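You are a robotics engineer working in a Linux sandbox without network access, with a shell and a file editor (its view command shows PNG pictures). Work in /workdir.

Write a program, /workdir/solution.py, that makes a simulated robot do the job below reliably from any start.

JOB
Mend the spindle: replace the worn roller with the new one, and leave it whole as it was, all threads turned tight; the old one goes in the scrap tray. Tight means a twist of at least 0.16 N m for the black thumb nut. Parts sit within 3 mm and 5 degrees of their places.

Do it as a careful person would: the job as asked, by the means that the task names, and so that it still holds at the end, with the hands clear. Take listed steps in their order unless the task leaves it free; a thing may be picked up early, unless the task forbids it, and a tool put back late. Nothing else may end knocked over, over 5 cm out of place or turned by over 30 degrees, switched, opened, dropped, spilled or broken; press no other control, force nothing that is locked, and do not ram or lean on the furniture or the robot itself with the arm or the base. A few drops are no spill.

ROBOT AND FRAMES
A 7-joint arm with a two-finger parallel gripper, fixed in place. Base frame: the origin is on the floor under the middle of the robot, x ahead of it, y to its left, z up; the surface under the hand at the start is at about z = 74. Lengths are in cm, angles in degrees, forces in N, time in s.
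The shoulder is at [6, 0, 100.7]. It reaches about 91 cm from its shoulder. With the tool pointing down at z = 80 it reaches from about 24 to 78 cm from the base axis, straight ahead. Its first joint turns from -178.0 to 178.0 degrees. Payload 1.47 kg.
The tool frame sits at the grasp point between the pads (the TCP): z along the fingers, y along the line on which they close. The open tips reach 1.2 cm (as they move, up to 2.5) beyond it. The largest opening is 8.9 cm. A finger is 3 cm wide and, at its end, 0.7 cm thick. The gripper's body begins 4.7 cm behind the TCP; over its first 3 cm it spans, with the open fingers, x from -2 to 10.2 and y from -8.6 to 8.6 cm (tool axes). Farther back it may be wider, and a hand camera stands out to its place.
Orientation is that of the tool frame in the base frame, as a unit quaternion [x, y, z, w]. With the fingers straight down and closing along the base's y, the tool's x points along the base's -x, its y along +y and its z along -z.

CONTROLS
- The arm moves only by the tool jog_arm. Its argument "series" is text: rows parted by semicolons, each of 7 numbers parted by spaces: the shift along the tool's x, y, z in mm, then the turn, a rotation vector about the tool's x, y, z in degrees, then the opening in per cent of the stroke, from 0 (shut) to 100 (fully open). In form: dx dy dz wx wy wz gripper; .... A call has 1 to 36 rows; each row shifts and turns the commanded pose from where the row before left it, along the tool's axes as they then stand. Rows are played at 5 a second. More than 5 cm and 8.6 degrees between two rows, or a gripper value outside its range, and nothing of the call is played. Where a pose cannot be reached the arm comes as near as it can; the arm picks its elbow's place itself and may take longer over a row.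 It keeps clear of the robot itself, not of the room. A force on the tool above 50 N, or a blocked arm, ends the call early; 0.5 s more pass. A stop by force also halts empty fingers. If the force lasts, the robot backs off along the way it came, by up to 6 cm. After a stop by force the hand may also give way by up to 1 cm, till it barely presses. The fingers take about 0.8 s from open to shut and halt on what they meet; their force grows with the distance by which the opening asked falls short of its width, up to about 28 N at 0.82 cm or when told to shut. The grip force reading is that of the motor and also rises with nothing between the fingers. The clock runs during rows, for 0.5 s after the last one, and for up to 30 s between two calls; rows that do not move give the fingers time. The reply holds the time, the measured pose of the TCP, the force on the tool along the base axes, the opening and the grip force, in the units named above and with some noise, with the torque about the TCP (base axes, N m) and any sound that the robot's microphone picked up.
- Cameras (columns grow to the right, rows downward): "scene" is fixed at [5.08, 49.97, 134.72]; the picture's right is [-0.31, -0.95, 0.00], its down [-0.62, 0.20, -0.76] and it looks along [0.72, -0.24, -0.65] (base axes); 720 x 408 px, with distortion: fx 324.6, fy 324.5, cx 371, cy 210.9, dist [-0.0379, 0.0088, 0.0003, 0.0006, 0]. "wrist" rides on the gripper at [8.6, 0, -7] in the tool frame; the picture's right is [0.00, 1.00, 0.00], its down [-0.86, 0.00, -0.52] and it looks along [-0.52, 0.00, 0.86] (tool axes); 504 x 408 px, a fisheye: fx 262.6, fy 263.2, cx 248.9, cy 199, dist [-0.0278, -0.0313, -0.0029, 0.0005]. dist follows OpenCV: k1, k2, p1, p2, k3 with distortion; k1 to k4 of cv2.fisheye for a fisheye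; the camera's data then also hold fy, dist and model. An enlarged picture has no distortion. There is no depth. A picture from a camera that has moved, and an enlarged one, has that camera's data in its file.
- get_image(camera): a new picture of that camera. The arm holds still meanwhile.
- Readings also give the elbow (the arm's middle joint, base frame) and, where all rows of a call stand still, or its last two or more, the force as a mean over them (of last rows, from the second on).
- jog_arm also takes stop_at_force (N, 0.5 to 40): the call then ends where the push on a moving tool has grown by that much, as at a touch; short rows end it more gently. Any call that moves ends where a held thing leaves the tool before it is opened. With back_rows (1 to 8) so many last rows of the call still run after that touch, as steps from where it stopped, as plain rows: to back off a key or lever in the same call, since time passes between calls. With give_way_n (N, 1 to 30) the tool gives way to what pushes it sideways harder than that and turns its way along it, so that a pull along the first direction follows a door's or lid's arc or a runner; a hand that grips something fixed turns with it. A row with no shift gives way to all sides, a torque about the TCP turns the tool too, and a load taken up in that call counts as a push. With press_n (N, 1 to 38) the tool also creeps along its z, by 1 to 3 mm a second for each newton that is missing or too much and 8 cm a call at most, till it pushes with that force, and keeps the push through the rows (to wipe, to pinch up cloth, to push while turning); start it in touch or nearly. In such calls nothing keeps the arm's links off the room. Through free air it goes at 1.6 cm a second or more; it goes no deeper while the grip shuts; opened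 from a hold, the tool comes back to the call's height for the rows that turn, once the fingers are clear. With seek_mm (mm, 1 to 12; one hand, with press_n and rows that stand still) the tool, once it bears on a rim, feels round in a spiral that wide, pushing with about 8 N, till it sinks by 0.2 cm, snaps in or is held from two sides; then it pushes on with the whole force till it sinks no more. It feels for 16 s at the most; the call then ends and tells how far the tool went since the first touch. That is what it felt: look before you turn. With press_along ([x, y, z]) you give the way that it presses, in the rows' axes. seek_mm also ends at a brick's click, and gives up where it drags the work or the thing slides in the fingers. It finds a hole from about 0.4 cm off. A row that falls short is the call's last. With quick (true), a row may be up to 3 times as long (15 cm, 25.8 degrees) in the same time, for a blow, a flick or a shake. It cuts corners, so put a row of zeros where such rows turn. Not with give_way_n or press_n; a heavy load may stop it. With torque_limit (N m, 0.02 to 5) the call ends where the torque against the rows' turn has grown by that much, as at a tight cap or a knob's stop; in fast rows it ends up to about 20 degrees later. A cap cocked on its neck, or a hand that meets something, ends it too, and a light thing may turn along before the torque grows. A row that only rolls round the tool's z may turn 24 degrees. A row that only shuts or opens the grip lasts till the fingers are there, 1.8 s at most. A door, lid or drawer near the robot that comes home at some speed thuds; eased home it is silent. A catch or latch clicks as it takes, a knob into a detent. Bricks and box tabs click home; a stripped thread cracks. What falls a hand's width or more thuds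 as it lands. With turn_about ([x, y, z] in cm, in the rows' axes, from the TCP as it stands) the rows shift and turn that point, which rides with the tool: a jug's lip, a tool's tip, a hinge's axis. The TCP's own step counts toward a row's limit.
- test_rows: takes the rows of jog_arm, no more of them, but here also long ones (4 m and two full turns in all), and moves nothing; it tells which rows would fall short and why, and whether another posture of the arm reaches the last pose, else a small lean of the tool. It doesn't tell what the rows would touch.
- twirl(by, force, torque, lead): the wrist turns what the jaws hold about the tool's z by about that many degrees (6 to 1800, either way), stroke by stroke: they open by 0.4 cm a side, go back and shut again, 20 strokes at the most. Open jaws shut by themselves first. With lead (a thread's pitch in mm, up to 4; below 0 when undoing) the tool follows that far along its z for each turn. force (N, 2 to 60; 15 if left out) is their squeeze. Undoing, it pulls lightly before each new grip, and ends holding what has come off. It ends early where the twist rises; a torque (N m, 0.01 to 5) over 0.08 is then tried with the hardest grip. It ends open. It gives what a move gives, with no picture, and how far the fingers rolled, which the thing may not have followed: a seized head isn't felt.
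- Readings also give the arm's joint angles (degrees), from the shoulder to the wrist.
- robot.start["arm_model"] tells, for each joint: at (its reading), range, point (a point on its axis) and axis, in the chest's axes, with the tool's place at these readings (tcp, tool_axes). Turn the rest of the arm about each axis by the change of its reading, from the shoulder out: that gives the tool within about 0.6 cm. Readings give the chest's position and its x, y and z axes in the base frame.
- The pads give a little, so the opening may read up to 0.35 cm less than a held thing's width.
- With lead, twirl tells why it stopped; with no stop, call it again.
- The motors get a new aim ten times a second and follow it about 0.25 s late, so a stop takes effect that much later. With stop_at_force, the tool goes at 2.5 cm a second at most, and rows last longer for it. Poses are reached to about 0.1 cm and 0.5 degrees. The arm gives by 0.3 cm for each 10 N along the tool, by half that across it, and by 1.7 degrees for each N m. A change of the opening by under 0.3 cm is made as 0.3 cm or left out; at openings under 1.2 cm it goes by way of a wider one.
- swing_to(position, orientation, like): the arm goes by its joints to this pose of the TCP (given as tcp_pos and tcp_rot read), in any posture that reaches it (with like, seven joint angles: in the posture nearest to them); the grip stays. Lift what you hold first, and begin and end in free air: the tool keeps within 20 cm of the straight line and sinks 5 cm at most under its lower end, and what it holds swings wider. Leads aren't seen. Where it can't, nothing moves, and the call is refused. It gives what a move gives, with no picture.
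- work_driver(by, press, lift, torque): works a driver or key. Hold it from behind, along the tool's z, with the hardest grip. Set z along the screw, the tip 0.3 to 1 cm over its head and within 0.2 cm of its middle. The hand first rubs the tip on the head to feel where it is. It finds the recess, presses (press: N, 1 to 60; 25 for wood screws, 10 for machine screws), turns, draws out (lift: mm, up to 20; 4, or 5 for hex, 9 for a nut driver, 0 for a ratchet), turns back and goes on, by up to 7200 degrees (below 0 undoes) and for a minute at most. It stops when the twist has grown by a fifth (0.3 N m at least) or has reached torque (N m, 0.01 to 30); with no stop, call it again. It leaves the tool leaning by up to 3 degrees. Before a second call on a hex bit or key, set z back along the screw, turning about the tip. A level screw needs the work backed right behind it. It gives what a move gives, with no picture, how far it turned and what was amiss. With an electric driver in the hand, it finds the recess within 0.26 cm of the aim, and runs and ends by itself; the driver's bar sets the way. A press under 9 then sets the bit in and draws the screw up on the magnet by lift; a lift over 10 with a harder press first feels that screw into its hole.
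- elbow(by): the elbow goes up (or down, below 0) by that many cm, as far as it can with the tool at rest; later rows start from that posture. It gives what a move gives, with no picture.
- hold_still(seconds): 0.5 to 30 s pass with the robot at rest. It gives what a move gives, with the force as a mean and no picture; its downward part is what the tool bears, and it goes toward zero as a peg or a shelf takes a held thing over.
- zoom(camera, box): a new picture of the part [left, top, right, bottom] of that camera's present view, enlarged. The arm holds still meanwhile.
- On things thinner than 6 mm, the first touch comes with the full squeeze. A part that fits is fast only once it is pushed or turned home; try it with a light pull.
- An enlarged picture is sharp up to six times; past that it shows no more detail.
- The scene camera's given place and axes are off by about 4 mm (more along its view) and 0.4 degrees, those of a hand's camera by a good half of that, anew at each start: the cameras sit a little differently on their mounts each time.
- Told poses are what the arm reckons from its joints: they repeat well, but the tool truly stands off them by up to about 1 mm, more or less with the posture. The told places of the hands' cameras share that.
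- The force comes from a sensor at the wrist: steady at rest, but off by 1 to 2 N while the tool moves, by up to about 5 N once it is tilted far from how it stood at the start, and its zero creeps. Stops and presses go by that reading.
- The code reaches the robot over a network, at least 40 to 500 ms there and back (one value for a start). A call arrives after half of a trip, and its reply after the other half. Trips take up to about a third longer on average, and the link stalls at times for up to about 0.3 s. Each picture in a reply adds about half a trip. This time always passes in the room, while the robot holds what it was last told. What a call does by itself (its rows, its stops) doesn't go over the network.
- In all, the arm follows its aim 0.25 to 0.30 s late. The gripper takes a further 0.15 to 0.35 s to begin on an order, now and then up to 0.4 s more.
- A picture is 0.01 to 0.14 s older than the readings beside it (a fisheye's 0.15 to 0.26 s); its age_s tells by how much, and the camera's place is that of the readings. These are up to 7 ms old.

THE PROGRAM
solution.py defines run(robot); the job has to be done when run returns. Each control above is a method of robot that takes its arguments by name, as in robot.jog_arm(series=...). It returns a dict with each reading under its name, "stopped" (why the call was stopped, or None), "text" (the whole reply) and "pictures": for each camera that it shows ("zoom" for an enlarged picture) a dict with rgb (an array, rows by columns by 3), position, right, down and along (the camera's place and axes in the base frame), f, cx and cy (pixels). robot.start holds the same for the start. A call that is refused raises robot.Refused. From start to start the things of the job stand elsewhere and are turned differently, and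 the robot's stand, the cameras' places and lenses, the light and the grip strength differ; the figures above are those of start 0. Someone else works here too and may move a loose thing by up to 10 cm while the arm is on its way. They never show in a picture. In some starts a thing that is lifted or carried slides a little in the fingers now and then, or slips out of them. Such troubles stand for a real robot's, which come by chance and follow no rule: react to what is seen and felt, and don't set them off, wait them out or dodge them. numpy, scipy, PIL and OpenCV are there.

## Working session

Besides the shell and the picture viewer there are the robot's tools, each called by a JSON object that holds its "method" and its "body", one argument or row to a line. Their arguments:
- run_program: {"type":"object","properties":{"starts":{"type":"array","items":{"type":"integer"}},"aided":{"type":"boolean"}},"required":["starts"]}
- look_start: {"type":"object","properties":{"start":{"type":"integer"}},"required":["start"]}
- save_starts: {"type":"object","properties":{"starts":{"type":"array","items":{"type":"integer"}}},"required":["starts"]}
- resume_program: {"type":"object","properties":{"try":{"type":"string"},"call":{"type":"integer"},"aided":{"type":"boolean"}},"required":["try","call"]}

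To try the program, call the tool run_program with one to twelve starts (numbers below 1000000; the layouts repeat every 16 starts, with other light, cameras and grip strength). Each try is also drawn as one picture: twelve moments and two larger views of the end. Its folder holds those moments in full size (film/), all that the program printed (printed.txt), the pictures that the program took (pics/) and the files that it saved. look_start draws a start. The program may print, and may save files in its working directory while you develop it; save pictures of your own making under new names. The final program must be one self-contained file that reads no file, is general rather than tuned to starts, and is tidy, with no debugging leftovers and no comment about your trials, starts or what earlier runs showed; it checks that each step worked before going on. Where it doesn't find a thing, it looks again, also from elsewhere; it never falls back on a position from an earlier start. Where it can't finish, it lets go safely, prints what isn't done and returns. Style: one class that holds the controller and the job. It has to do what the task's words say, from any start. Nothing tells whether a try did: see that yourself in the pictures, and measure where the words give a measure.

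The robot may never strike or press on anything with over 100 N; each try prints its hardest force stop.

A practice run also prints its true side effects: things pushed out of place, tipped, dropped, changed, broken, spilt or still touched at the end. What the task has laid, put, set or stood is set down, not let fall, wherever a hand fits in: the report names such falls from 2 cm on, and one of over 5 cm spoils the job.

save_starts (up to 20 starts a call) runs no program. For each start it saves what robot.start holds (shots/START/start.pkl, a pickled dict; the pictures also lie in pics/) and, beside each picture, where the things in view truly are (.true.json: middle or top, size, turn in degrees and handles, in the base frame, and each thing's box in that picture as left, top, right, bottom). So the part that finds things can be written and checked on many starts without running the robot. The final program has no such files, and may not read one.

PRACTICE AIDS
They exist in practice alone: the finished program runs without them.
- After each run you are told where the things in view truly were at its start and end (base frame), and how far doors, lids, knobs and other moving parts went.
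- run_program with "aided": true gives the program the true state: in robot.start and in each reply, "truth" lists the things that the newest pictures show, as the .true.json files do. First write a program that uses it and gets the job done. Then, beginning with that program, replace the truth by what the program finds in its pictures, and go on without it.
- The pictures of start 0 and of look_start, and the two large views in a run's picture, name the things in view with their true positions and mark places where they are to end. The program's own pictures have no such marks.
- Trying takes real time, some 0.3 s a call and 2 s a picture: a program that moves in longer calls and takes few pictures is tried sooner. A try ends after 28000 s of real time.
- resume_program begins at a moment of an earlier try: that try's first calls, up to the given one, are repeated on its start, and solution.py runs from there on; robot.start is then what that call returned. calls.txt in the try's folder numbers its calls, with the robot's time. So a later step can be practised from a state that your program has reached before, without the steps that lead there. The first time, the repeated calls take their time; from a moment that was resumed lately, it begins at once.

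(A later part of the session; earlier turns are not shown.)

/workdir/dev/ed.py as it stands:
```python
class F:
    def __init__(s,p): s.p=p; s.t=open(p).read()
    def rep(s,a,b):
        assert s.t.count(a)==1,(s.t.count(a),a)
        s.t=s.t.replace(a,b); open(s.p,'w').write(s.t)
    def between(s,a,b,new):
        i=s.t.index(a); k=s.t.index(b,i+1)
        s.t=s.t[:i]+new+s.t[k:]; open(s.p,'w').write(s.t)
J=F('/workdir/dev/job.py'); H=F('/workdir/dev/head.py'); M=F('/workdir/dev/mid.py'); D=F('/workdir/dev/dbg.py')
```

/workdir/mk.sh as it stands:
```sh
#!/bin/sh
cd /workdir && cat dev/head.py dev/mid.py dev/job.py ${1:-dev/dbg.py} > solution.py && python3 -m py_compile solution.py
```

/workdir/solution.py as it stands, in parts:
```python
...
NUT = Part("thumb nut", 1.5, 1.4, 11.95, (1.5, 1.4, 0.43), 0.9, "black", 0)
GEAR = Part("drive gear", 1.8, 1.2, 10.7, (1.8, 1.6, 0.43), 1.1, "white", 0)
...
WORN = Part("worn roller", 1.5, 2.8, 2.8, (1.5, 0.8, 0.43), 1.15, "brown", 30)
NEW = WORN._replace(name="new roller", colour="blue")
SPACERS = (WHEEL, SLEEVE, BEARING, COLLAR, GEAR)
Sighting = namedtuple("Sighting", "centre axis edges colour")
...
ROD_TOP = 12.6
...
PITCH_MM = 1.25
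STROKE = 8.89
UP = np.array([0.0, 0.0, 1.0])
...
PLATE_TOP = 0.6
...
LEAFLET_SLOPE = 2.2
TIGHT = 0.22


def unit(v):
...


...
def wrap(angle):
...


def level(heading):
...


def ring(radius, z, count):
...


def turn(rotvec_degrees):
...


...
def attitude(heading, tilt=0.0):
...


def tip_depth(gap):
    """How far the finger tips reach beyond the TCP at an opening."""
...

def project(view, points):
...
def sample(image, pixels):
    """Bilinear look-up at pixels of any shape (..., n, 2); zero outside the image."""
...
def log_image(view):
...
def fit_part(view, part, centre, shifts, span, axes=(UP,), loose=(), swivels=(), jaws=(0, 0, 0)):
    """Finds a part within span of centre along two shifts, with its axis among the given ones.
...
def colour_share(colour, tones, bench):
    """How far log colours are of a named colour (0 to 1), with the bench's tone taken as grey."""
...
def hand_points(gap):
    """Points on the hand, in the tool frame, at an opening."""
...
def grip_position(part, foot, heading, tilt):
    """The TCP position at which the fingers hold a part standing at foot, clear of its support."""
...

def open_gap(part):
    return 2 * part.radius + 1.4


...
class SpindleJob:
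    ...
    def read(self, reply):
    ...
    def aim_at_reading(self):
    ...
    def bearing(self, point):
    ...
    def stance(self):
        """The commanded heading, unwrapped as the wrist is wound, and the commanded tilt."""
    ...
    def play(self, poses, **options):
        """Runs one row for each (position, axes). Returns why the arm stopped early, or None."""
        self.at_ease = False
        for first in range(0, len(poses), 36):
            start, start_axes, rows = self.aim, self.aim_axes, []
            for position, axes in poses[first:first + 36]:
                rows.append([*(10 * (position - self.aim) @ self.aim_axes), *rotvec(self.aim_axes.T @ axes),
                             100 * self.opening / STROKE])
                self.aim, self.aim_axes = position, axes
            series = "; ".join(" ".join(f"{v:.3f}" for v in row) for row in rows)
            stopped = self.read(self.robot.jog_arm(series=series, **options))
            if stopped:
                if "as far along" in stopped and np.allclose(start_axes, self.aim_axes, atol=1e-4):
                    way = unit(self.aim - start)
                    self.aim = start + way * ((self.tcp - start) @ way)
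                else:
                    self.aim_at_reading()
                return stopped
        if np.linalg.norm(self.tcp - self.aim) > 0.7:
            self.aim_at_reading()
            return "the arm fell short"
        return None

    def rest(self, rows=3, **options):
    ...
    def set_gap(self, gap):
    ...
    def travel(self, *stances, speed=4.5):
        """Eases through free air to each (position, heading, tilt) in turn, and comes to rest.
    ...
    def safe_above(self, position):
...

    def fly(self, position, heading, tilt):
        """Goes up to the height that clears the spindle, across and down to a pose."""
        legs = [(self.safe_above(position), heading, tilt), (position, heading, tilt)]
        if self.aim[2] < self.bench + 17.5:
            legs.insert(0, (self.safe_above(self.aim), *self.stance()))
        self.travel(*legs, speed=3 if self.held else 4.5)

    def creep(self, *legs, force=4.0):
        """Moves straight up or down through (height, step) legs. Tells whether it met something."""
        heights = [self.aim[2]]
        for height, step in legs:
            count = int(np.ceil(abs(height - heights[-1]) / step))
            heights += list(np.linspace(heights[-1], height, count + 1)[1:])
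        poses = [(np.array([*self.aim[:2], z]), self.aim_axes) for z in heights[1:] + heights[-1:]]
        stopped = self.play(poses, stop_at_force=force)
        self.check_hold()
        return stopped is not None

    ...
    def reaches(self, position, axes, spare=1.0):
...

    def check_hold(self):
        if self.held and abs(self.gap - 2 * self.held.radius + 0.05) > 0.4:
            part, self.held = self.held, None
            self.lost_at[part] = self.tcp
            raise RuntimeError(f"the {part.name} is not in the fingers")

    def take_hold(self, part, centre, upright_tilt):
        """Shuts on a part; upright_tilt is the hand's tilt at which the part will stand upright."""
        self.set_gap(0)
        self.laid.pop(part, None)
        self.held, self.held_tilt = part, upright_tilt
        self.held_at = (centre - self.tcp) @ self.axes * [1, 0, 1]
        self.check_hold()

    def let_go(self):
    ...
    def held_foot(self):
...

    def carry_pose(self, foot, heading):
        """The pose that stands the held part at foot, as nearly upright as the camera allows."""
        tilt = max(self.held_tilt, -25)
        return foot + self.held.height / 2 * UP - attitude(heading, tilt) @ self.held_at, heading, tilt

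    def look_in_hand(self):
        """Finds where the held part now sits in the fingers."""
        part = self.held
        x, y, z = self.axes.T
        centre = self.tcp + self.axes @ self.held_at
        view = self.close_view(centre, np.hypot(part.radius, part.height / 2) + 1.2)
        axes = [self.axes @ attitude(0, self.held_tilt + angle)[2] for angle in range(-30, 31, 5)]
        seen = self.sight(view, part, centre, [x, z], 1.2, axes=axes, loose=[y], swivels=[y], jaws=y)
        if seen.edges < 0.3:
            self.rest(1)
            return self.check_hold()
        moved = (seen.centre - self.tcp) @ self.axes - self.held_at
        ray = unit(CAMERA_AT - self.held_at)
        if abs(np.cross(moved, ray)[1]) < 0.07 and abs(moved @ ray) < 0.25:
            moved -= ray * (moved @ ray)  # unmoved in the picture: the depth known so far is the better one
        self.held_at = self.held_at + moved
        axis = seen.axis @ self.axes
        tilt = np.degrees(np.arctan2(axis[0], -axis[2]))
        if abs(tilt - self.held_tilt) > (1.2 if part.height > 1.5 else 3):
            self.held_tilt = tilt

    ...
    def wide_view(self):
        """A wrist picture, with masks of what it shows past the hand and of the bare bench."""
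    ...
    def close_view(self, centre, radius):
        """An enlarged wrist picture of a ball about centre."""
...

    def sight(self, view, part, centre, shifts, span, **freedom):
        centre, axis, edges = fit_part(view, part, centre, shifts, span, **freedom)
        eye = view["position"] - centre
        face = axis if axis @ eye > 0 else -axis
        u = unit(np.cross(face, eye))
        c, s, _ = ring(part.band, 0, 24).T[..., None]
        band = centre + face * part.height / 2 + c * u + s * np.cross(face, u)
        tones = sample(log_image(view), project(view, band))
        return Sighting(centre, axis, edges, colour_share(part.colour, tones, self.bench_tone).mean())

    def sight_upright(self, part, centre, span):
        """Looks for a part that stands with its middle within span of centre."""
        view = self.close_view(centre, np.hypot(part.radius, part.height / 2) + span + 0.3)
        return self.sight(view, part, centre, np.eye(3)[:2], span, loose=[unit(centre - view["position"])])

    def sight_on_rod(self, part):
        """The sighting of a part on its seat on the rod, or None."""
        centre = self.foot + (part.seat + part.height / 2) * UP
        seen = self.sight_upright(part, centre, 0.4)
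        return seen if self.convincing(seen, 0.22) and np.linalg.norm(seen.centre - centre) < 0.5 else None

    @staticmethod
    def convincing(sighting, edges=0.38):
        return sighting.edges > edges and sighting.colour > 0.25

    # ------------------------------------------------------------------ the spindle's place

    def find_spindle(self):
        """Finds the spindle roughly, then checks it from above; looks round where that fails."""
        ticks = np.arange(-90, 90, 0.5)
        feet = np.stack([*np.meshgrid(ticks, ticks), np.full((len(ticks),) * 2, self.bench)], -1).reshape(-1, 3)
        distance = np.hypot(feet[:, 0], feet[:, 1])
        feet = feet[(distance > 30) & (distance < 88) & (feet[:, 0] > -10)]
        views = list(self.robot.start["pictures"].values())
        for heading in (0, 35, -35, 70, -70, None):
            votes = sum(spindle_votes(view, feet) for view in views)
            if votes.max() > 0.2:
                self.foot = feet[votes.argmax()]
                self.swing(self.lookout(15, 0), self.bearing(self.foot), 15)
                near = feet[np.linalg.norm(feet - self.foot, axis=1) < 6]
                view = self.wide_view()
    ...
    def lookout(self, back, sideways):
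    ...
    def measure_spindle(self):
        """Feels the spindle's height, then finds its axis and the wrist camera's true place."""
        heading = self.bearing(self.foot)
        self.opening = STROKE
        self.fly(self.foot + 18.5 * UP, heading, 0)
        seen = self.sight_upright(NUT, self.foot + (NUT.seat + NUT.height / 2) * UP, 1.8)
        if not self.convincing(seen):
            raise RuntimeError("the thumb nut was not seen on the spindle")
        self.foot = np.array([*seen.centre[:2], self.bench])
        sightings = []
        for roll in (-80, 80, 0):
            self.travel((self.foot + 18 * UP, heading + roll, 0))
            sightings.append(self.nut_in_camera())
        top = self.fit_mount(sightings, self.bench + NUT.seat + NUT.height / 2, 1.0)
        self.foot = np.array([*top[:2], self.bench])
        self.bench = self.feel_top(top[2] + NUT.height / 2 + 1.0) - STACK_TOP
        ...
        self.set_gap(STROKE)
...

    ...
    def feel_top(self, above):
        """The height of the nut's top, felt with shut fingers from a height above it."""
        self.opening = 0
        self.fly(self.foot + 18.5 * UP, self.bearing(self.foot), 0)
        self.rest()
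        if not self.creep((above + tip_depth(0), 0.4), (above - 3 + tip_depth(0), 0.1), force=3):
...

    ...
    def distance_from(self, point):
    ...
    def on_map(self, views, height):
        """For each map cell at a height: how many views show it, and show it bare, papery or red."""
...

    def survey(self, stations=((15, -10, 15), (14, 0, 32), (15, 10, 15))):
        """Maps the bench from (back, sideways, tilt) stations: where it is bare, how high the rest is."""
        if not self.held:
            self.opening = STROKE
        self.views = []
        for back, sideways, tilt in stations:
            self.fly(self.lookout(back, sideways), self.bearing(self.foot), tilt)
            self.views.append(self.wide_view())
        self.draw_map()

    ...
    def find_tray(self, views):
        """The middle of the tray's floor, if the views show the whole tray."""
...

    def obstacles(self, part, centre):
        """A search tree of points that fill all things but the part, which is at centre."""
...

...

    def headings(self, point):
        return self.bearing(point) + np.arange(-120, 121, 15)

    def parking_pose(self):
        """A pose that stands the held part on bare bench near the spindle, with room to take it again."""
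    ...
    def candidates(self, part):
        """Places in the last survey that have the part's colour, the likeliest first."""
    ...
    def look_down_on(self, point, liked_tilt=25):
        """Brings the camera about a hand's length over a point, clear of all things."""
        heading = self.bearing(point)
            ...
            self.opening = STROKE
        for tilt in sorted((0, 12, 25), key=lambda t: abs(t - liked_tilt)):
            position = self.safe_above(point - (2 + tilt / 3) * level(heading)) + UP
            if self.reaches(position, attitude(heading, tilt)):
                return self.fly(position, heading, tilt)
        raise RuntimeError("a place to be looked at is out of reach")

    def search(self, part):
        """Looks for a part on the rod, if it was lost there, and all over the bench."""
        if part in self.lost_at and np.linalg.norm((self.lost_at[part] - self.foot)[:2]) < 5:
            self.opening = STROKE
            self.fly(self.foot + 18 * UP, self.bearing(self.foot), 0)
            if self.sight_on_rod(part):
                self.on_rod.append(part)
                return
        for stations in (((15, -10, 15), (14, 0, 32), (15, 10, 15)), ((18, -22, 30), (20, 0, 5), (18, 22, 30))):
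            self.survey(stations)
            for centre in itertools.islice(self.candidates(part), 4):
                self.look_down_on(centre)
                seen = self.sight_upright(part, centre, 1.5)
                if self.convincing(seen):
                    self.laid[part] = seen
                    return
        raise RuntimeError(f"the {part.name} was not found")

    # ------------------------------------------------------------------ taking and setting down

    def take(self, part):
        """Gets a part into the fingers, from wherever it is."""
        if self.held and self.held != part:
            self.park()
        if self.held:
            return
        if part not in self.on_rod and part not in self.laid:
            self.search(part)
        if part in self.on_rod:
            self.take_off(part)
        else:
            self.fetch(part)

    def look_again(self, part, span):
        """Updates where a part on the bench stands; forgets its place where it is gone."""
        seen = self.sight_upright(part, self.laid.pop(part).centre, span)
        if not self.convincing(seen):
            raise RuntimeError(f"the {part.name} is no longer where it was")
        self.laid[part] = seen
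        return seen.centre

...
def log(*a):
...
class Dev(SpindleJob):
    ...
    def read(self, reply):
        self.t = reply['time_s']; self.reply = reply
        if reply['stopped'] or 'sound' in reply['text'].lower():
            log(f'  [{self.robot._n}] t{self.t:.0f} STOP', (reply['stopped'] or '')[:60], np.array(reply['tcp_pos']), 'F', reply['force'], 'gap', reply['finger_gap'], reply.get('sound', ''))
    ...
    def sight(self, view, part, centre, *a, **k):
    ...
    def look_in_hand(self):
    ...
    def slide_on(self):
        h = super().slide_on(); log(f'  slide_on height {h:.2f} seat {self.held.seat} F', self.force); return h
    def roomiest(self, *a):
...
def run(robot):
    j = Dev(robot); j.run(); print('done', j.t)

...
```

{"method": "run_program", "body": {
  "starts": [10]
}}

```text
start 10: the program ran to its end; ended at 149 s after 59 calls; force stops 0; side effects: none; picture: runs/015_start10/film.png
truly, at the start (base frame, cm): new roller middle [53.4, 20.9, 75.4], turned 41.0 degrees; green guide wheel middle [60.1, 10.6, 80.1], turned -45.0 degrees; brass sleeve middle [60.1, 10.6, 81.5], turned -45.0 degrees; ball bearing middle [60.1, 10.6, 82.9], turned -45.0 degrees; orange collar middle [60.1, 10.6, 84.1], turned -45.0 degrees; white drive gear middle [60.1, 10.6, 85.3], turned -45.0 degrees; black thumb nut middle [60.1, 10.6, 86.7], turned -45.0 degrees; worn roller middle [60.1, 10.6, 78.2], turned -45.0 degrees; scrap tray top [59.1, 0.4, 74.4], turned -107.0 degrees; door lever middle [57.3, 66.0, 102.1], turned to -0.0 degrees (shut 0.0, open 40.0)
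truly, at the end (base frame, cm): new roller middle [53.4, 20.9, 75.4], turned 41.0 degrees; green guide wheel middle [60.1, 10.6, 80.1], turned -45.0 degrees; brass sleeve middle [60.1, 10.6, 81.5], turned -45.0 degrees; ball bearing middle [60.1, 10.6, 82.9], turned -45.0 degrees; orange collar middle [60.1, 10.6, 84.1], turned -45.0 degrees; white drive gear middle [60.1, 10.6, 85.3], turned -45.0 degrees; black thumb nut middle [60.1, 10.6, 86.7], turned -45.0 degrees; worn roller middle [60.1, 10.6, 78.2], turned -45.0 degrees; scrap tray top [59.1, 0.4, 74.4], turned -107.0 degrees; scrap tray middle [59.1, 0.4, 75.2], turned -107.0 degrees; feed spindle leaflet middle [76.3, 23.4, 87.3], turned -44.0 degrees; ink cube middle [67.5, -16.6, 74.9], turned -45.0 degrees
truly, parts that move: door lever turns from 0 (shut) to 40 (open) degrees: -0 at the start, -0 to -0 on the way, -0 at the end
```

```bash
cd /workdir; cut -c1-250 runs/015_start10/log.txt | tr '\n' '|' | sed 's/|/ | /g'
```

```text
  [6] t10 sight thumb nut c[60.22 10.38 86.6 ] d[-0.18  0.05 -0.05] ax[0. 0. 1.] e0.64 col1.00 |   [8] t16 sight thumb nut c[59.95 10.53 86.63] d[-0.27  0.15 -0.02] ax[0. 0. 1.] e0.63 col1.00 |   [10] t25 sight thumb nut c[60.42 10.67 86.6 ] d[ 0.2   0.3  -0.05] ax[0. 0. 1.] e0.67 col0.95 |   [12] t31 sight thumb nut c[60.25 10.41 86.61] d[ 0.04  0.03 -0.04] ax[0. 0. 1.] e0.63 col1.00 |   mount [-0.24  0.03  0.   -0.   -0.05  0.  ] nut [60.17 10.65 86.63] |   [15] t40 STOP stopped in row 17: the force on the tool changed by as much  [60.17 10.67 89.84] F [-0.4, -0.6, 0.7] gap 0.0  |   [21] t48 sight thumb nut c[60.13 10.62 86.62] d[-0.04 -0.03 -0.05] ax[0. 0. 1.] e0.65 col1.00 |   mount [-0.31 -0.04 -0.02 -0.37  0.21  0.13] nut [60.17 10.65 86.67] |   twirl {'by': -120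, 'lead': -1.25} [60.17 10.66 88.65] twist 0.0 gap 4.48 |   [24] t89 STOP the twist at the wrist rose to the torque asked for [60.14 10.65 88.62] F [-0.4, -0.5, -0.2] gap 4.38  |   twirl {'by': 720, 'lead': 1.25, 'torque': 0.22} [60.14 10.65 88.62] twist 0.01 gap 4.38 | time_s: 89.2 | tcp_pos: [60.14, 10.65, 88.62] | tcp_rot: [0.427, 0.904, 0.001, 0.001] | force: [-0.4, -0.5, -0.2] | mean force: [-0.39, -0.39, -0.21] | torque: [0.08, -0.05, 0.01] | finger_gap: 4.38 | grasp_force: 0.0 | joint angles: [-34.8, 31.0, 54.1, 103.5, -28.7, 60.4, -99.2] | elbow: [23.02, -6.59, 124.19] | chest position: [0.01, 0.0, 100.7] | chest axes: [[1.0, 0.0, 0.0], [0.0, 1.0, 0.0], [0.0, 0.0, 1.0]] | fingers rolled: 111.0 | strokes: 3 | stopped: the twist at the wrist rose to the torque asked for |   [27] t92 sight thumb nut c[60.15 10.65 86.67] d[-0.02 -0.   -0.  ] ax[0. 0. 1.] e0.63 col1.00 | twist0 -0.03 [ 1.8  -0.9  -0.06] (np.float64(71.12692544156111), np.float64(0.0)) | 0 0.3 0.01 2.87  | 1 1.0 -0.03 2.87  | 2 1.4 0.08 2.87  | 3 1.6 0.01 2.87  | 4 1.8 0.17 2.87  | 5 2.5 0.19 2.87  | 6 4.4 0.29 2.87  | 7 6.5 0.24 2.87  | 8 8.0 0.46 2.83  | 9 10.0 0.48 2.87  | 10 11.6 0.54 2.87  | 11 14.1 0.47 2.9  | 12 15.9 0.48 2.97  | 13 18.1 0.39 2.97  | 14 20.0 0.43 2.97  | 15 22.3 0.37 3.01  | 16 30.3 0.26 3.01  | 17 38.5 0.08 2.9  | 18 45.9 0.5 2.87  | 19 53.9 0.45 2.97  | 20 62.2 0.26 3.01  | 21 70.5 0.17 2.97  | 22 78.5 0.07 2.87  | 23 86.0 0.51 2.9  | 24 94.2 0.38 3.01  | 25 102.6 0.17 3.01  | 
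```

```bash
cd /workdir && python3 - <<'E'
exec(open('/workdir/dev/ed.py').read())
H.rep("TIGHT = 0.22\n","""TIGHT = 0.25
LOWEST_TILT = -25
# Where the bench is surveyed from: back from the spindle, sideways, tilt.
NEAR_STATIONS = ((15, -10, 15), (14, 0, 32), (15, 10, 15))
FAR_STATIONS = ((18, -22, 30), (17, 0, 0), (8, 0, 30), (18, 22, 30))
""")
M.rep('''def open_gap(part):''','''def side_grip_position(part, centre, heading, tilt):
    """The same for a part that lies on its side, with its axis along the heading."""
    lean, depth = np.radians(tilt), part.radius - 0.2
    crossing = np.array([0, 0, -depth])
    if tilt:
        crossing = np.array([depth / (2 * np.sin(lean)) - 1.5, 0, -depth / (2 * np.cos(lean))])
    crossing[2] += tip_depth(2 * part.radius)
    return centre - 0.15 * part.height * np.sin(lean) * level(heading) - attitude(heading, tilt) @ crossing


def stands(sighting):
    return abs(sighting.axis[2]) > 0.7


def underside(part, cosine):
    """How far a part reaches below its centre, with its axis at that cosine to the vertical."""
    return part.height / 2 * abs(cosine) + part.radius * np.sqrt(max(1 - cosine ** 2, 0))


def open_gap(part):''')
J.between("    def fly(self","    def creep(",'''    def rise(self):
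        if self.aim[2] < self.bench + 17.5:
            self.travel((self.safe_above(self.aim), *self.stance()), speed=3)

    def fly(self, position, heading, tilt, gap=STROKE):
        """Goes up to the height that clears the spindle, across and down; an empty hand opens to gap."""
        self.rise()
        if not self.held:
            self.opening = gap
        self.travel((self.safe_above(position), heading, tilt), (position, heading, tilt), speed=3 if self.held else 4.5)

''')
J.between("    def check_hold(self","    def take_hold",'''    def check_hold(self):
        part = self.held
        if part and abs(self.gap - 2 * part.radius + 0.05) > 0.4:
            self.lost_at[part] = self.tcp
            self.let_go()
            raise RuntimeError(f"the {part.name} is not in the fingers")

''')
J.between("    def carry_pose(","    def look_in_hand",'''    def carry_pose(self, foot, heading):
        """The pose that stands the held part at foot, as nearly upright as the camera allows."""
        tilt = max(self.held_tilt, LOWEST_TILT)
        centre = foot + underside(self.held, np.cos(np.radians(tilt - self.held_tilt))) * UP
        return centre - attitude(heading, tilt) @ self.held_at, heading, tilt

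    def sits_well(self):
        """Whether the held part can go down the rod without the hand meeting the rod or the stack."""
        lowest = {NEW: 26, NUT: -6}.get(self.held, -10)
        return lowest < self.held_tilt < (6 if self.held == NUT else self.held.tilt + 15)

''')
J.between("    def sight(self","    # ------------------------------------------------------------------ the spindle's place",'''    def sight(self, view, part, centre, shifts, span, **freedom):
        """Fits a part to a picture, and tells how well its edges and its colour agree."""
        centre, axis, edges = fit_part(view, part, centre, shifts, span, **freedom)
        eye = unit(view["position"] - centre)
        face = axis if axis @ eye > 0 else -axis
        u = unit(np.cross(face, eye))
        c, s, _ = ring(1, 0, 24).T[..., None]
        if face @ eye > 0.5:
            patch = face * part.height / 2 + part.band * (c * u + s * np.cross(face, u))
        else:
            patch = part.radius * (np.cross(u, face) + 0.4 * c * u) + 0.3 * part.height * s * face
        tones = sample(log_image(view), project(view, centre + patch))
        return Sighting(centre, axis, edges, colour_share(part.colour, tones, self.bench_tone).mean())

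    def sight_upright(self, part, centre, span):
        """Looks for a part that stands with its middle within span of centre."""
        view = self.close_view(centre, np.hypot(part.radius, part.height / 2) + span + 0.3)
        return self.sight(view, part, centre, np.eye(3)[:2], span, loose=[unit(centre - view["position"])])

    def sight_loose(self, part, centre, span):
        """The sighting of a part that stands, leans or lies within span of centre, or None."""
        view = self.close_view(centre, np.hypot(part.radius, part.height / 2) + span + 0.3)
        flat, loose = np.eye(3)[:2], [unit(centre - view["position"])]
        low = min(centre[2] - min(part.height / 2, part.radius), self.bench + PLATE_TOP)
        standing, lying = (np.array([*centre[:2], low + above]) for above in (part.height / 2, part.radius))
        seen = self.sight(view, part, standing, flat, span, loose=loose)
        if seen.edges < (0.45 if part in (NUT, GEAR) else 0.65):
            leaning = [turn(18 * level(a)) @ UP for a in range(0, 360, 45)]
            others = [self.sight(view, part, standing, flat, span, axes=leaning, loose=loose, swivels=flat),
                      self.sight(view, part, lying, flat, span, axes=ring(1, 0, 24)[:12], loose=loose, swivels=[UP])]
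            other = max(others, key=lambda s: s.edges * (s.colour > 0.25))
            if other.edges > max(seen.edges + 0.08, 0.5):
                seen = other
        floor = seen.centre[2] - underside(part, seen.axis[2]) - self.bench
        return seen if self.convincing(seen) and -0.6 < floor < 3.2 else None

    def sight_on_rod(self, part, slack=0.5):
        """The sighting of a part on the rod, within slack of its seat, or None."""
        centre = self.foot + (part.seat + part.height / 2) * UP
        seen = self.sight_upright(part, centre, 0.8 if part == NUT else 0.4)
        return seen if self.convincing(seen, 0.22) and np.linalg.norm(seen.centre - centre) < slack else None

    @staticmethod
    def convincing(sighting, edges=0.38):
        return sighting.edges > edges and sighting.colour > 0.25

''')
J.rep("""        self.opening = STROKE
        self.fly(self.foot + 18.5 * UP, heading, 0)
        seen = self.sight_upright(NUT""","""        self.fly(self.foot + 18.5 * UP, heading, 0)
        seen = self.sight_upright(NUT""")
J.rep("""        self.opening = 0
        self.fly(self.foot + 18.5 * UP, self.bearing(self.foot), 0)
""","""        self.fly(self.foot + 18.5 * UP, self.bearing(self.foot), 0, gap=0)
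""")
J.between("    def survey(self","        self.views = []\n",'''    def survey(self, stations=NEAR_STATIONS):
        """Maps the bench: where it is bare, how high the rest is, and where the tray stands."""
''')
J.rep("""            self.fly(self.lookout(back, sideways), self.bearing(self.foot), tilt)
""","""            position = self.lookout(back, sideways)
            while not self.reaches(position, attitude(self.bearing(self.foot), tilt)) and position[2] > self.bench + 20:
                position -= UP + level(self.bearing(position))
            self.fly(position, self.bearing(self.foot), tilt)
""")
J.between("    def obstacles(","    def headings(",'''    def obstacles(self, part, foot):
        """A search tree of points that fill all things but the part at foot and what it rests on."""
        heights = np.where((self.distance_from(foot) < part.radius + 1.1) & (self.heights <= 3), 0, self.heights)
        columns = [(self.foot, 0.5, ROD_TOP), (self.foot, 1.3, WORN.seat)]
        columns += [(self.foot, p.radius, p.seat + p.height) for p in self.on_rod]
        columns += [(at.centre, p.radius, at.centre[2] + underside(p, at.axis[2]) - self.bench)
                    for p, at in self.laid.items() if p != part]
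        for at, radius, top in columns:
            heights = np.maximum(heights, top * (self.distance_from(at) < radius + 0.1))
        levels = np.arange(max(foot[2] - self.bench, 0) + 0.3, 28, 0.6)
        return cKDTree(np.vstack([self.cells[heights > z] + z * UP for z in levels]))

    def roomiest(self, part, foot, poses):
        """Of some hand poses at a part, the reachable one with most room, and that room."""
        tree = self.obstacles(part, foot)
        hand = hand_points(open_gap(part))
        best = (-np.inf, None, -1.0)
        for position, heading, tilt in poses:
            axes = attitude(heading, tilt)
            roll = abs(heading - self.bearing(position))
            if roll < 125 and self.reaches(position, axes) and self.reaches(self.safe_above(position), axes):
                room = min(tree.query(position + hand @ axes.T, distance_upper_bound=2.5)[0].min(), 2.5)
                best = max(best, (room - roll / 250, (position, heading, tilt), room), key=lambda option: option[0])
        return best[1:]

''')
J.rep("""        if not self.held:
            self.opening = STROKE
        for tilt in sorted(""","""        for tilt in sorted(""")
i=J.t.index("    def search(self")
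J.t=J.t[:i]+'''    def search(self, part):
        """Looks for a part on the rod, if it was lost there, and all over the bench."""
        if np.linalg.norm((self.lost_at.get(part, self.shoulder) - self.foot)[:2]) < 5:
            self.fly(self.foot + 18 * UP, self.bearing(self.foot), 0)
            if self.sight_on_rod(part, 1.0 if part == NUT else 0.5):
                self.on_rod.append(part)
                return
        for stations in (NEAR_STATIONS, NEAR_STATIONS[1:2] + FAR_STATIONS):
            self.survey(stations)
            for centre in itertools.islice(self.candidates(part), 5):
                seen = self.look_down_on(centre) and self.sight_loose(part, centre, 1.6)
                if seen:
                    self.laid[part] = seen
                    return
        raise RuntimeError(f"the {part.name} was not found")

    # ------------------------------------------------------------------ taking and setting down

    def take(self, part):
        """Gets a part into the fingers from wherever it is; one that lies or sits askew is stood up first."""
        for _ in range(4):
            if self.held and (self.held != part or not self.sits_well()):
                self.park()
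            if self.held:
                return
            if part not in self.on_rod and part not in self.laid:
                self.search(part)
            if part in self.on_rod:
                self.take_off(part)
            else:
                self.fetch(part)
        raise RuntimeError(f"no good grip was found on the {part.name}")

    def look_again(self, part, span):
        """Updates where a part on the bench is; forgets its place where it is gone."""
        seen = self.sight_loose(part, self.laid.pop(part).centre, span)
        if not seen:
            raise RuntimeError(f"the {part.name} is no longer where it was")
        self.laid[part] = seen
        return seen.centre

    def grip_pose(self, part):
        """The pose for gripping a part on the bench: with the tilt that suits best, if there is room."""
        seen = self.laid[part]
        depth = underside(part, seen.axis[2])
        foot = seen.centre - depth * UP
        if foot[2] < self.bench + 0.25:
            foot[2] = self.bench
        if stands(seen):
            foot[2] += depth - part.height / 2
            choices = [[(grip_position(part, foot, heading, tilt), heading, tilt) for heading in self.headings(foot)]
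                       for tilt in (part.tilt, 30 - part.tilt, 15, -15)]
        else:
            roll = np.degrees(np.arctan2(seen.axis[1], seen.axis[0])) - self.bearing(foot)
            headings = self.bearing(foot) + wrap(roll + np.array([0, 180]))
            choices = [[(side_grip_position(part, foot + depth * UP, heading, tilt), heading, tilt) for heading in headings]
                       for tilt in (55, 42, 0, 25)]
        options = []
        for poses in choices:
            options.append(self.roomiest(part, foot, poses))
            if options[-1][1] > 0.8:
                break
        pose, _ = max(options, key=lambda option: option[1])
        if pose is None:
            raise RuntimeError(f"the {part.name} is out of reach")
        return pose

    def fetch(self, part):
        """Takes a part from the bench, looking once from above and once between the fingers."""
        for _ in range(3):
            position, heading, tilt = self.grip_pose(part)
            self.fly(position + 6 * UP, heading, tilt, open_gap(part))
            before = self.laid[part]
            shift = self.look_again(part, 1.5) - before.centre
            if np.linalg.norm(shift) < 0.6 and abs(self.laid[part].axis @ before.axis) > 0.97:
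                break
        position = position + shift * [1, 1, 0]
        self.travel((position + (2 * underside(part, before.axis[2]) + 1) * UP, heading, tilt))
        if self.creep((position[2], 0.4)):
            del self.laid[part]
            raise RuntimeError(f"the fingers met something at the {part.name}")
        expected = self.laid[part].centre
        centre = self.look_again(part, 0.8)
        if np.linalg.norm(centre - expected) > 0.7:
            raise RuntimeError(f"the {part.name} has been moved")
        self.take_hold(part, centre, tilt if stands(before) else tilt - 90)
        self.travel((self.aim + 3 * UP, heading, tilt), speed=1.5)

    def set_down(self, foot, pose):
        """Lowers the held part at a pose until it stands, lets go and looks where it is."""
        part = self.held
        position, heading, tilt = pose
        self.fly(position + 4.5 * UP, heading, tilt)
        if not self.creep((position[2] + 1.0, 0.45), (position[2] - 1.2, 0.15), force=3):
            raise RuntimeError(f"the {part.name} met no support")
        if self.tcp[2] > position[2] + 1.0:
            self.creep((position[2] + 4.5, 0.45), force=10)
            self.look_in_hand()
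            self.survey()
            raise RuntimeError(f"something is in the way of the {part.name}")
        self.let_go()
        self.laid[part] = Sighting(foot + part.height / 2 * UP, UP, 0, 0)
        self.travel((self.aim + 5 * UP, heading, tilt), speed=2)
        self.look_again(part, 1.5)

    def park(self):
        """Stands the held part on the bench, at a spot that is seen to be bare."""
        for _ in range(5):
            foot, pose = self.parking_pose()
            self.look_down_on(foot, self.held_tilt)
            shown, bare, _, _ = self.on_map([self.wide_view()], 0.0)
            taken = (shown > bare) & (self.distance_from(foot) < self.held.radius + 1.5)
            if taken.sum() < 3:
                return self.set_down(foot, pose)
            self.survey()
            self.bare &= ~taken
        raise RuntimeError(f"no bare spot was found for the {self.held.name}")

    # ------------------------------------------------------------------ work on the rod

    def rod(self, part):
        """The foot of the rod, as the arm reckons it in the posture that holds a part."""
        return self.rod_for_tilt.get(part.tilt, self.foot)

    def reach_on_rod(self, part):
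        """Brings the open fingers round the topmost part on the rod. Returns that part's centre."""
        heading, tilt = self.bearing(self.foot), part.tilt
        position = grip_position(part, self.rod(part) + part.seat * UP, heading, tilt)
        self.fly(self.safe_above(position), heading, tilt, open_gap(part))
        if self.creep((position[2], 0.5), force=6):
            raise RuntimeError(f"the fingers met something at the {part.name}")
        seen = self.sight_on_rod(part, 1.0 if part == NUT else 0.5)
        if not seen:
            self.on_rod.remove(part)
            self.lost_at[part] = self.tcp
            raise RuntimeError(f"the {part.name} is not on the rod")
        if tilt:
            self.rod_for_tilt[tilt] = np.array([*seen.centre[:2], self.bench])
        self.travel((grip_position(part, self.rod(part) + part.seat * UP, heading, tilt), heading, tilt))
        return np.array([*self.rod(part)[:2], seen.centre[2]])

    def take_off(self, part):
        centre = self.reach_on_rod(part)
        if part == NUT:
            before = self.tcp
            self.unscrew()
            centre += self.tcp - before
        self.on_rod.remove(part)
        self.take_hold(part, centre, part.tilt)
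        self.lift_off()

    def lift_off(self):
        """Draws the held part straight up until it is clear of the rod."""
        for _ in range(6):
            rise = self.bench + ROD_TOP + 1.5 - self.held_foot()[2]
            if not self.creep((self.tcp[2] + max(rise, 0.5), 0.4), force=14):
                return
            self.aim_at_reading()
        part = self.held
        self.let_go()
        self.on_rod.append(part)
        raise RuntimeError(f"the {part.name} does not come off the rod")

    def twirl(self, **options):
        stopped = self.read(self.robot.twirl(force=20, **options)) or ""
        self.aim_at_reading()
        self.opening = 0 if "still held" in stopped else open_gap(NUT)
        return stopped

    def unscrew(self):
        for _ in range(6):
            if "come off" in self.twirl(by=-720, lead=-PITCH_MM):
                return
        raise RuntimeError("the thumb nut does not come off its thread")

    def over_rod(self):
        """Brings the held part's hole over the rod, by where the part is seen in the fingers."""
        above, heading = self.rod(self.held) + (ROD_TOP + 0.8) * UP, self.bearing(self.foot)
        self.fly(*self.carry_pose(above + 1.7 * UP, heading))
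        for _ in range(4):
            before = self.carry_pose(above, heading)
            self.look_in_hand()
            if not self.sits_well():
                raise RuntimeError(f"the {self.held.name} sits askew in the fingers")
            pose = self.carry_pose(above, heading)
            self.travel(pose, speed=1.5)
            if np.linalg.norm(pose[0] - before[0]) < 0.25 and abs(pose[2] - before[2]) < 3:
                return

    def held_height(self):
        return self.held_foot()[2] - self.bench

    def slide_on(self):
        """Lowers the held part over the rod until it meets something."""
        part, height = self.held, self.held_height()
        legs = [(ROD_TOP - 0.6, 0.12), (part.seat + 0.5, 0.45), (part.seat - 0.4, 0.12)]
        self.creep(*[(self.aim[2] + z - height, step) for z, step in legs if z < height], force=7)

    def feel_for_hole(self):
        self.rest(6, press_n=6, seek_mm=4, press_along=(-UP @ self.aim_axes).tolist())
        self.aim_at_reading()
        self.check_hold()

    def put_on(self, part):
        """Slides a part down the rod to its seat and checks that it is there."""
        if part not in self.on_rod and part not in self.laid and self.held != part:
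            self.search(part)
        if part in self.on_rod:
            return
        self.take(part)
        for attempt in range(3):
            self.over_rod()
            self.slide_on()
            if attempt and self.held_height() > ROD_TOP - 0.5:
                self.feel_for_hole()
            for _ in range(3):
                if part.seat + 0.4 < self.held_height() < ROD_TOP - 0.5:
                    self.aim_at_reading()
                    self.slide_on()
            if self.held_height() < part.seat + 1.0:
                break
            self.lift_off()
        else:
            self.park()
            raise RuntimeError(f"the {part.name} does not go on the rod")
        self.let_go()
        self.creep((self.aim[2] + 1.5, 0.5), force=10)
        if not self.sight_on_rod(part):
            self.lost_at[part] = self.tcp
            raise RuntimeError(f"the {part.name} is not on its seat")
        self.on_rod.append(part)

    def start_nut(self):
        """Sets the nut on the rod until a light pull shows that its thread has caught."""
        self.take(NUT)
        for attempt in range(4):
            self.over_rod()
            self.slide_on()
            if attempt > 1:
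                self.feel_for_hole()
            caught = self.tcp
            if self.creep((caught[2] + 0.7, 0.1), force=5):
                self.play([(np.array([*self.tcp[:2], caught[2]]), self.aim_axes)] * 3)
                self.held = None
                self.on_rod.append(NUT)
                return
        self.park()
        raise RuntimeError("the thumb nut does not catch on its thread")

    def mean_twist(self):
        readings = []
        for _ in range(4):
            self.rest(1)
            readings.append(self.twist)
        return np.mean(readings)

    def nut_is_tight(self):
        """Turns the nut on by small steps, and tells whether the twist reaches what is asked."""
        self.set_gap(open_gap(NUT))
        slack = self.mean_twist()
        self.set_gap(0)
        twist = 0
        for _ in range(12):
            self.play([(self.aim, self.aim_axes @ turn([0, 0, 1.5]))] * 2)
            twist = self.mean_twist() - slack
            if twist > TIGHT:
                break
        self.set_gap(open_gap(NUT))
        return twist > TIGHT

    def screw_on(self):
        """Runs the nut down and turns it tight; one that binds above its seat is taken off again."""
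        if NUT not in self.on_rod and NUT not in self.laid and self.held != NUT:
            self.search(NUT)
        if NUT in self.on_rod:
            self.reach_on_rod(NUT)
        else:
            self.start_nut()
        for _ in range(4):
            if self.twirl(by=720, lead=PITCH_MM, torque=TIGHT):
                break
        self.rest()
        if not self.sight_on_rod(NUT, 0.3):
            self.take_off(NUT)
            raise RuntimeError("the thumb nut did not run down to its seat")
        self.reach_on_rod(NUT)
        if not self.nut_is_tight():
            raise RuntimeError("the thumb nut is not tight")

    # ------------------------------------------------------------------ the job

    def look_over_bench(self):
        self.search(NEW)
        self.ever_bare = self.bare

    def strip(self, part):
        if part not in self.laid:
            self.take(part)
            self.park()

    def look_at_tray(self):
        """Looks at the tray from near by, and for it all over the bench where it is not there."""
        for stations in (NEAR_STATIONS, NEAR_STATIONS[1:2] + FAR_STATIONS, NEAR_STATIONS):
            if self.tray is not None and self.look_down_on(self.tray):
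                expected, self.tray = self.tray, self.find_tray([self.wide_view()])
                if self.tray is not None and np.linalg.norm(self.tray - expected) < 2:
                    return
            self.survey(stations)
        if self.tray is None:
            raise RuntimeError("the scrap tray was not found")

    def scrapped(self):
        """Whether the worn roller is seen in the tray."""
        if self.held or WORN in self.on_rod:
            return False
        if WORN not in self.laid:
            self.search(WORN)
        self.look_at_tray()
        self.look_down_on(self.laid[WORN].centre)
        offset = self.look_again(WORN, 1.6) - self.tray
        return np.linalg.norm(offset[:2]) < 3.6 and offset[2] < WORN.radius + 0.4

    def scrap(self):
        if self.scrapped():
            return
        self.take(WORN)
        self.look_at_tray()
        pose, _ = self.roomiest(WORN, self.tray, [self.carry_pose(self.tray, h) for h in self.headings(self.tray)])
        if pose is None:
            raise RuntimeError("the scrap tray is out of reach")
        self.set_down(self.tray, pose)
        if not self.scrapped():
            raise RuntimeError("the worn roller is not in the tray")

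    def withdraw(self):
        """Sets down what is still held and takes the hand away from the work."""
        if self.held:
            self.park()
        if self.foot is not None:
            self.fly(self.lookout(18, 0), self.bearing(self.foot), 15)

    def persist(self, step, *arguments):
        """Runs a step, and again from the state that it left where it goes amiss."""
        for tries_left in range(7, -1, -1):
            try:
                return step(*arguments)
            except (RuntimeError, self.robot.Refused) as trouble:
                if not tries_left:
                    raise RuntimeError(str(trouble)) from trouble
                print(f"Trying again: {trouble}.")

    def run(self):
        steps = [("find the spindle", self.find_spindle), ("measure the spindle", self.measure_spindle),
                 ("find the new roller", self.look_over_bench),
                 *[(f"take off the {p.name}", self.strip, p) for p in (NUT, *SPACERS[::-1])],
                 ("scrap the worn roller", self.scrap),
                 *[(f"put on the {p.name}", self.put_on, p) for p in (NEW, *SPACERS)],
                 ("tighten the thumb nut", self.screw_on), ("check the scrap tray", self.scrap)]
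        try:
            while steps:
                self.persist(*steps[0][1:])
                steps.pop(0)
            print("The spindle is mended.")
        except RuntimeError as trouble:
            print(f"Stopped: {trouble}. Not done: {', '.join(step[0] for step in steps)}.")
        try:
            self.persist(self.withdraw)
        except RuntimeError as trouble:
            print(f"The hand could not be withdrawn: {trouble}.")
'''
open(J.p,'w').write(J.t)
J.rep("""                return self.fly(position, heading, tilt)
        raise RuntimeError("a place to be looked at is out of reach")
""","""                self.fly(position, heading, tilt)
                return True
        return False
""")
J.rep('''"""Brings the camera about a hand's length over a point, clear of all things."""''','''"""Brings the camera over a point, clear of all things. Tells whether that is within reach."""''')
J.rep("""            stopped = self.read(self.robot.jog_arm(series=series, **options))
""","""            try:
                stopped = self.read(self.robot.jog_arm(series=series, **options))
            except self.robot.Refused:
                self.aim, self.aim_axes = start, start_axes
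                raise
""")
J.rep("lowest = {NEW: 26, NUT: -6}.get(self.held, -10)\n        return lowest < self.held_tilt < (6 if self.held == NUT else self.held.tilt + 15)",
"lowest, highest = {NEW: (26, 45), WORN: (-10, 45), NUT: (-5, 5)}.get(self.held, (-10, 16))\n        return lowest < self.held_tilt < highest")
D.rep("""        h = super().slide_on(); log(f'  slide_on height {h:.2f} seat {self.held.seat} F', self.force); return h""",
"""        a = self.tcp - self.aim; super().slide_on(); log(f'  slide_on height {self.held_height():.2f} seat {self.held.seat} F', self.force, 'miss', a)
    def mean_twist(self):
        t = super().mean_twist(); log(f'  twist {t:.2f} gap {self.gap}'); return t""")
D.rep("if reply['stopped'] or 'sound' in reply['text'].lower():","if (reply['stopped'] and 'as was asked' not in reply['stopped']) or 'sound' in reply['text'].lower():")
D.rep("j = Dev(robot); j.run(); print('done', j.t)","j = Dev(robot); j.run()")
E
./mk.sh; python3 -m pyflakes solution.py 2>/dev/null | head
```

```text
(no output)
```

{"method": "run_program", "body": {
  "starts": [1,2,3,5,6,8]
}}

```text
start 1: the program ran to its end; ended at 925 s after 311 calls; force stops 0; side effects: none; picture: runs/016_start1/film.png
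truly, at the start (base frame, cm): new roller middle [64.2, -0.9, 75.4], turned -1.0 degrees; green guide wheel middle [63.6, 21.2, 80.1], turned -45.0 degrees; white drive gear middle [63.6, 21.2, 85.3], turned -45.0 degrees; black thumb nut middle [63.6, 21.2, 86.7], turned -45.0 degrees; worn roller middle [63.6, 21.2, 78.2], turned -45.0 degrees; scrap tray top [45.6, 20.9, 74.4], turned -45.0 degrees
truly, at the end (base frame, cm): new roller middle [63.6, 21.2, 78.2], turned 20.0 degrees; green guide wheel middle [63.7, 21.2, 80.1], turned -46.0 degrees; white drive gear middle [63.6, 21.2, 85.3], turned -45.0 degrees; black thumb nut middle [63.6, 21.2, 86.7], turned 26.0 degrees; worn roller middle [45.5, 21.1, 75.8], turned -97.0 degrees; scrap tray top [45.6, 20.9, 74.4], turned -45.0 degrees; scrap tray middle [45.6, 20.9, 75.2], turned -45.0 degrees; ink cube middle [71.1, -6.0, 74.9], turned -45.0 degrees; feed spindle leaflet middle [81.1, 33.5, 87.3], turned -40.0 degrees
truly, parts that move: teal box inner wall turns from 90 (shut) to 0 (open) degrees: 0 at the start, 0 to 0 on the way, 0 at the end; teal box right front ear turns from 90 (shut) to 0 (open) degrees: -0 at the start, -0 to -0 on the way, -0 at the end
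The spindle is mended.

start 2: the program ran to its end; ended at 973 s after 333 calls; force stops 0; side effects: none; picture: runs/016_start2/film.png
truly, at the start (base frame, cm): new roller middle [75.1, -5.8, 75.4], turned -127.0 degrees; green guide wheel middle [67.2, 10.6, 80.1], turned -45.0 degrees; brass sleeve middle [67.2, 10.6, 81.5], turned -45.0 degrees; ball bearing middle [67.2, 10.6, 82.9], turned -45.0 degrees; orange collar middle [67.2, 10.6, 84.1], turned -45.0 degrees; white drive gear middle [67.2, 10.6, 85.3], turned -45.0 degrees; black thumb nut middle [67.2, 10.6, 86.7], turned -45.0 degrees; worn roller middle [67.2, 10.6, 78.2], turned -45.0 degrees; scrap tray top [49.1, 10.3, 74.4], turned -45.0 degrees
truly, at the end (base frame, cm): new roller middle [67.1, 10.6, 78.2], turned -98.0 degrees; green guide wheel middle [67.2, 10.6, 80.1], turned -45.0 degrees; brass sleeve middle [67.2, 10.6, 81.5], turned -29.0 degrees; ball bearing middle [67.2, 10.6, 82.9], turned -45.0 degrees; white drive gear middle [67.2, 10.7, 85.3], turned -45.0 degrees; black thumb nut middle [67.2, 10.6, 86.7], turned -101.0 degrees; worn roller middle [49.3, 10.2, 75.8], turned -86.0 degrees; scrap tray top [49.2, 10.3, 74.4], turned -45.0 degrees; scrap tray middle [49.2, 10.3, 75.2], turned -45.0 degrees; feed spindle leaflet middle [79.6, 23.0, 87.3], turned -45.0 degrees
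truly, parts that move: teal box inner wall turns from 90 (shut) to 0 (open) degrees: 0 at the start, 0 to 0 on the way, 0 at the end
The spindle is mended.

start 3: the program ran to its end; ended at 1003 s after 374 calls; force stops 0; side effects: none; picture: runs/016_start3/film.png
truly, at the start (base frame, cm): new roller middle [52.0, -52.5, 75.4], turned 54.0 degrees; green guide wheel middle [65.0, -35.0, 80.1], turned -90.0 degrees; brass sleeve middle [65.0, -35.0, 81.5], turned -90.0 degrees; ball bearing middle [65.0, -35.0, 82.9], turned -90.0 degrees; orange collar middle [65.0, -35.0, 84.1], turned -90.0 degrees; white drive gear middle [65.0, -35.0, 85.3], turned -90.0 degrees; black thumb nut middle [65.0, -35.0, 86.7], turned -90.0 degrees; worn roller middle [65.0, -35.0, 78.2], turned -90.0 degrees; scrap tray top [52.0, -22.5, 74.4], turned -90.0 degrees; scrap tray middle [52.0, -22.5, 75.2], turned -90.0 degrees
truly, at the end (base frame, cm): new roller middle [65.0, -35.0, 78.2], turned 113.0 degrees; green guide wheel middle [65.1, -35.0, 80.1], turned -67.0 degrees; brass sleeve middle [65.0, -35.0, 81.5], turned -61.0 degrees; ball bearing middle [65.1, -34.9, 82.9], turned -16.0 degrees; orange collar middle [65.0, -34.9, 84.1], turned -91.0 degrees; white drive gear middle [65.0, -35.0, 85.3], turned -90.0 degrees; black thumb nut middle [65.0, -35.0, 86.7], turned -104.0 degrees; worn roller middle [52.3, -22.3, 75.8], turned -134.0 degrees; scrap tray top [52.0, -22.5, 74.4], turned -90.0 degrees; scrap tray middle [52.0, -22.5, 75.2], turned -90.0 degrees; feed spindle leaflet middle [84.8, -43.7, 87.3], turned -92.0 degrees
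truly, parts that move: teal box inner wall turns from 90 (shut) to 0 (open) degrees: 0 at the start, 0 to 0 on the way, 0 at the end
Trying again: the new roller is not in the fingers.
Trying again: the collar is no longer where it was.
The spindle is mended.

start 5: the program ran to its end; ended at 973 s after 399 calls; force stops 0; side effects: none; picture: runs/016_start5/film.png
truly, at the start (base frame, cm): new roller middle [62.8, 10.7, 75.4], turned -118.0 degrees; green guide wheel middle [67.2, 17.7, 80.1], turned -45.0 degrees; brass sleeve middle [67.2, 17.7, 81.5], turned -45.0 degrees; ball bearing middle [67.2, 17.7, 82.9], turned -45.0 degrees; orange collar middle [67.2, 17.7, 84.1], turned -45.0 degrees; white drive gear middle [67.2, 17.7, 85.3], turned -45.0 degrees; black thumb nut middle [67.2, 17.7, 86.7], turned -45.0 degrees; worn roller middle [67.2, 17.7, 78.2], turned -45.0 degrees; scrap tray top [49.1, 17.3, 74.4], turned -45.0 degrees
truly, at the end (base frame, cm): new roller middle [67.1, 17.7, 78.2], turned -97.0 degrees; green guide wheel middle [67.2, 17.6, 80.1], turned -46.0 degrees; brass sleeve middle [67.2, 17.7, 81.5], turned -46.0 degrees; white drive gear middle [67.2, 17.7, 85.3], turned -46.0 degrees; black thumb nut middle [67.2, 17.7, 86.7], turned -78.0 degrees; worn roller middle [49.0, 17.2, 75.8], turned -99.0 degrees; scrap tray top [49.2, 17.3, 74.4], turned -45.0 degrees; scrap tray middle [49.2, 17.3, 75.2], turned -45.0 degrees; feed spindle leaflet middle [80.3, 30.0, 87.3], turned -46.0 degrees; ink cube middle [74.6, -9.5, 74.9], turned -45.0 degrees
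truly, parts that move: teal box inner wall turns from 90 (shut) to 0 (open) degrees: 0 at the start, 0 to 0 on the way, 0 at the end
Trying again: the thumb nut is not tight.
The spindle is mended.

start 6: the program ran to its end; ended at 870 s after 315 calls; force stops 0; side effects: none; picture: runs/016_start6/film.png
truly, at the start (base frame, cm): new roller middle [75.7, 5.9, 75.4], turned 165.0 degrees; green guide wheel middle [70.7, 14.1, 80.1], turned -45.0 degrees; brass sleeve middle [70.7, 14.1, 81.5], turned -45.0 degrees; white drive gear middle [70.7, 14.1, 85.3], turned -45.0 degrees; black thumb nut middle [70.7, 14.1, 86.7], turned -45.0 degrees; worn roller middle [70.7, 14.1, 78.2], turned -45.0 degrees; scrap tray top [52.7, 13.8, 74.4], turned -45.0 degrees; scrap tray middle [52.7, 13.8, 75.2], turned -45.0 degrees
truly, at the end (base frame, cm): new roller middle [70.7, 14.1, 78.2], turned 113.0 degrees; green guide wheel middle [70.7, 14.2, 80.1], turned -55.0 degrees; white drive gear middle [70.7, 14.1, 85.3], turned -46.0 degrees; black thumb nut middle [70.7, 14.1, 86.7], turned -58.0 degrees; worn roller middle [52.6, 13.7, 75.8], turned -111.0 degrees; scrap tray top [52.7, 13.8, 74.4], turned -45.0 degrees; scrap tray middle [52.7, 13.8, 75.2], turned -45.0 degrees
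truly, parts that move: teal box inner wall turns from 90 (shut) to 0 (open) degrees: 0 at the start, 0 to 0 on the way, 0 at the end
The spindle is mended.

start 8: the program ran to its end; ended at 895 s after 351 calls; force stops 0; side effects: none; picture: runs/016_start8/film.png
truly, at the start (base frame, cm): new roller middle [60.7, -11.8, 75.4], turned -10.0 degrees; green guide wheel middle [67.2, -3.5, 80.1], turned -45.0 degrees; white drive gear middle [67.2, -3.5, 85.3], turned -45.0 degrees; black thumb nut middle [67.2, -3.5, 86.7], turned -45.0 degrees; worn roller middle [67.2, -3.5, 78.2], turned -45.0 degrees; scrap tray top [49.1, -3.9, 74.4], turned -45.0 degrees; scrap tray middle [49.1, -3.9, 75.2], turned -45.0 degrees
truly, at the end (base frame, cm): new roller middle [67.2, -3.5, 78.2], turned 30.0 degrees; green guide wheel middle [67.2, -3.5, 80.1], turned -45.0 degrees; white drive gear middle [67.2, -3.5, 85.3], turned -13.0 degrees; black thumb nut middle [67.2, -3.5, 86.7], turned -63.0 degrees; worn roller middle [49.1, -3.7, 75.8], turned -73.0 degrees; scrap tray top [49.2, -3.9, 74.4], turned -45.0 degrees; scrap tray middle [49.2, -3.9, 75.2], turned -45.0 degrees; feed spindle leaflet middle [80.9, 9.9, 87.3], turned -42.0 degrees
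truly, parts that move: teal box inner wall turns from 90 (shut) to 0 (open) degrees: 0 at the start, 0 to 0 on the way, 0 at the end; teal box wall top turns from 90 (shut) to 0 (open) degrees: -0 at the start, -0 to -0 on the way, -0 at the end
Trying again: it found no way there; nothing moved.
Trying again: the drive gear is not in the fingers.
The spindle is mended.
```

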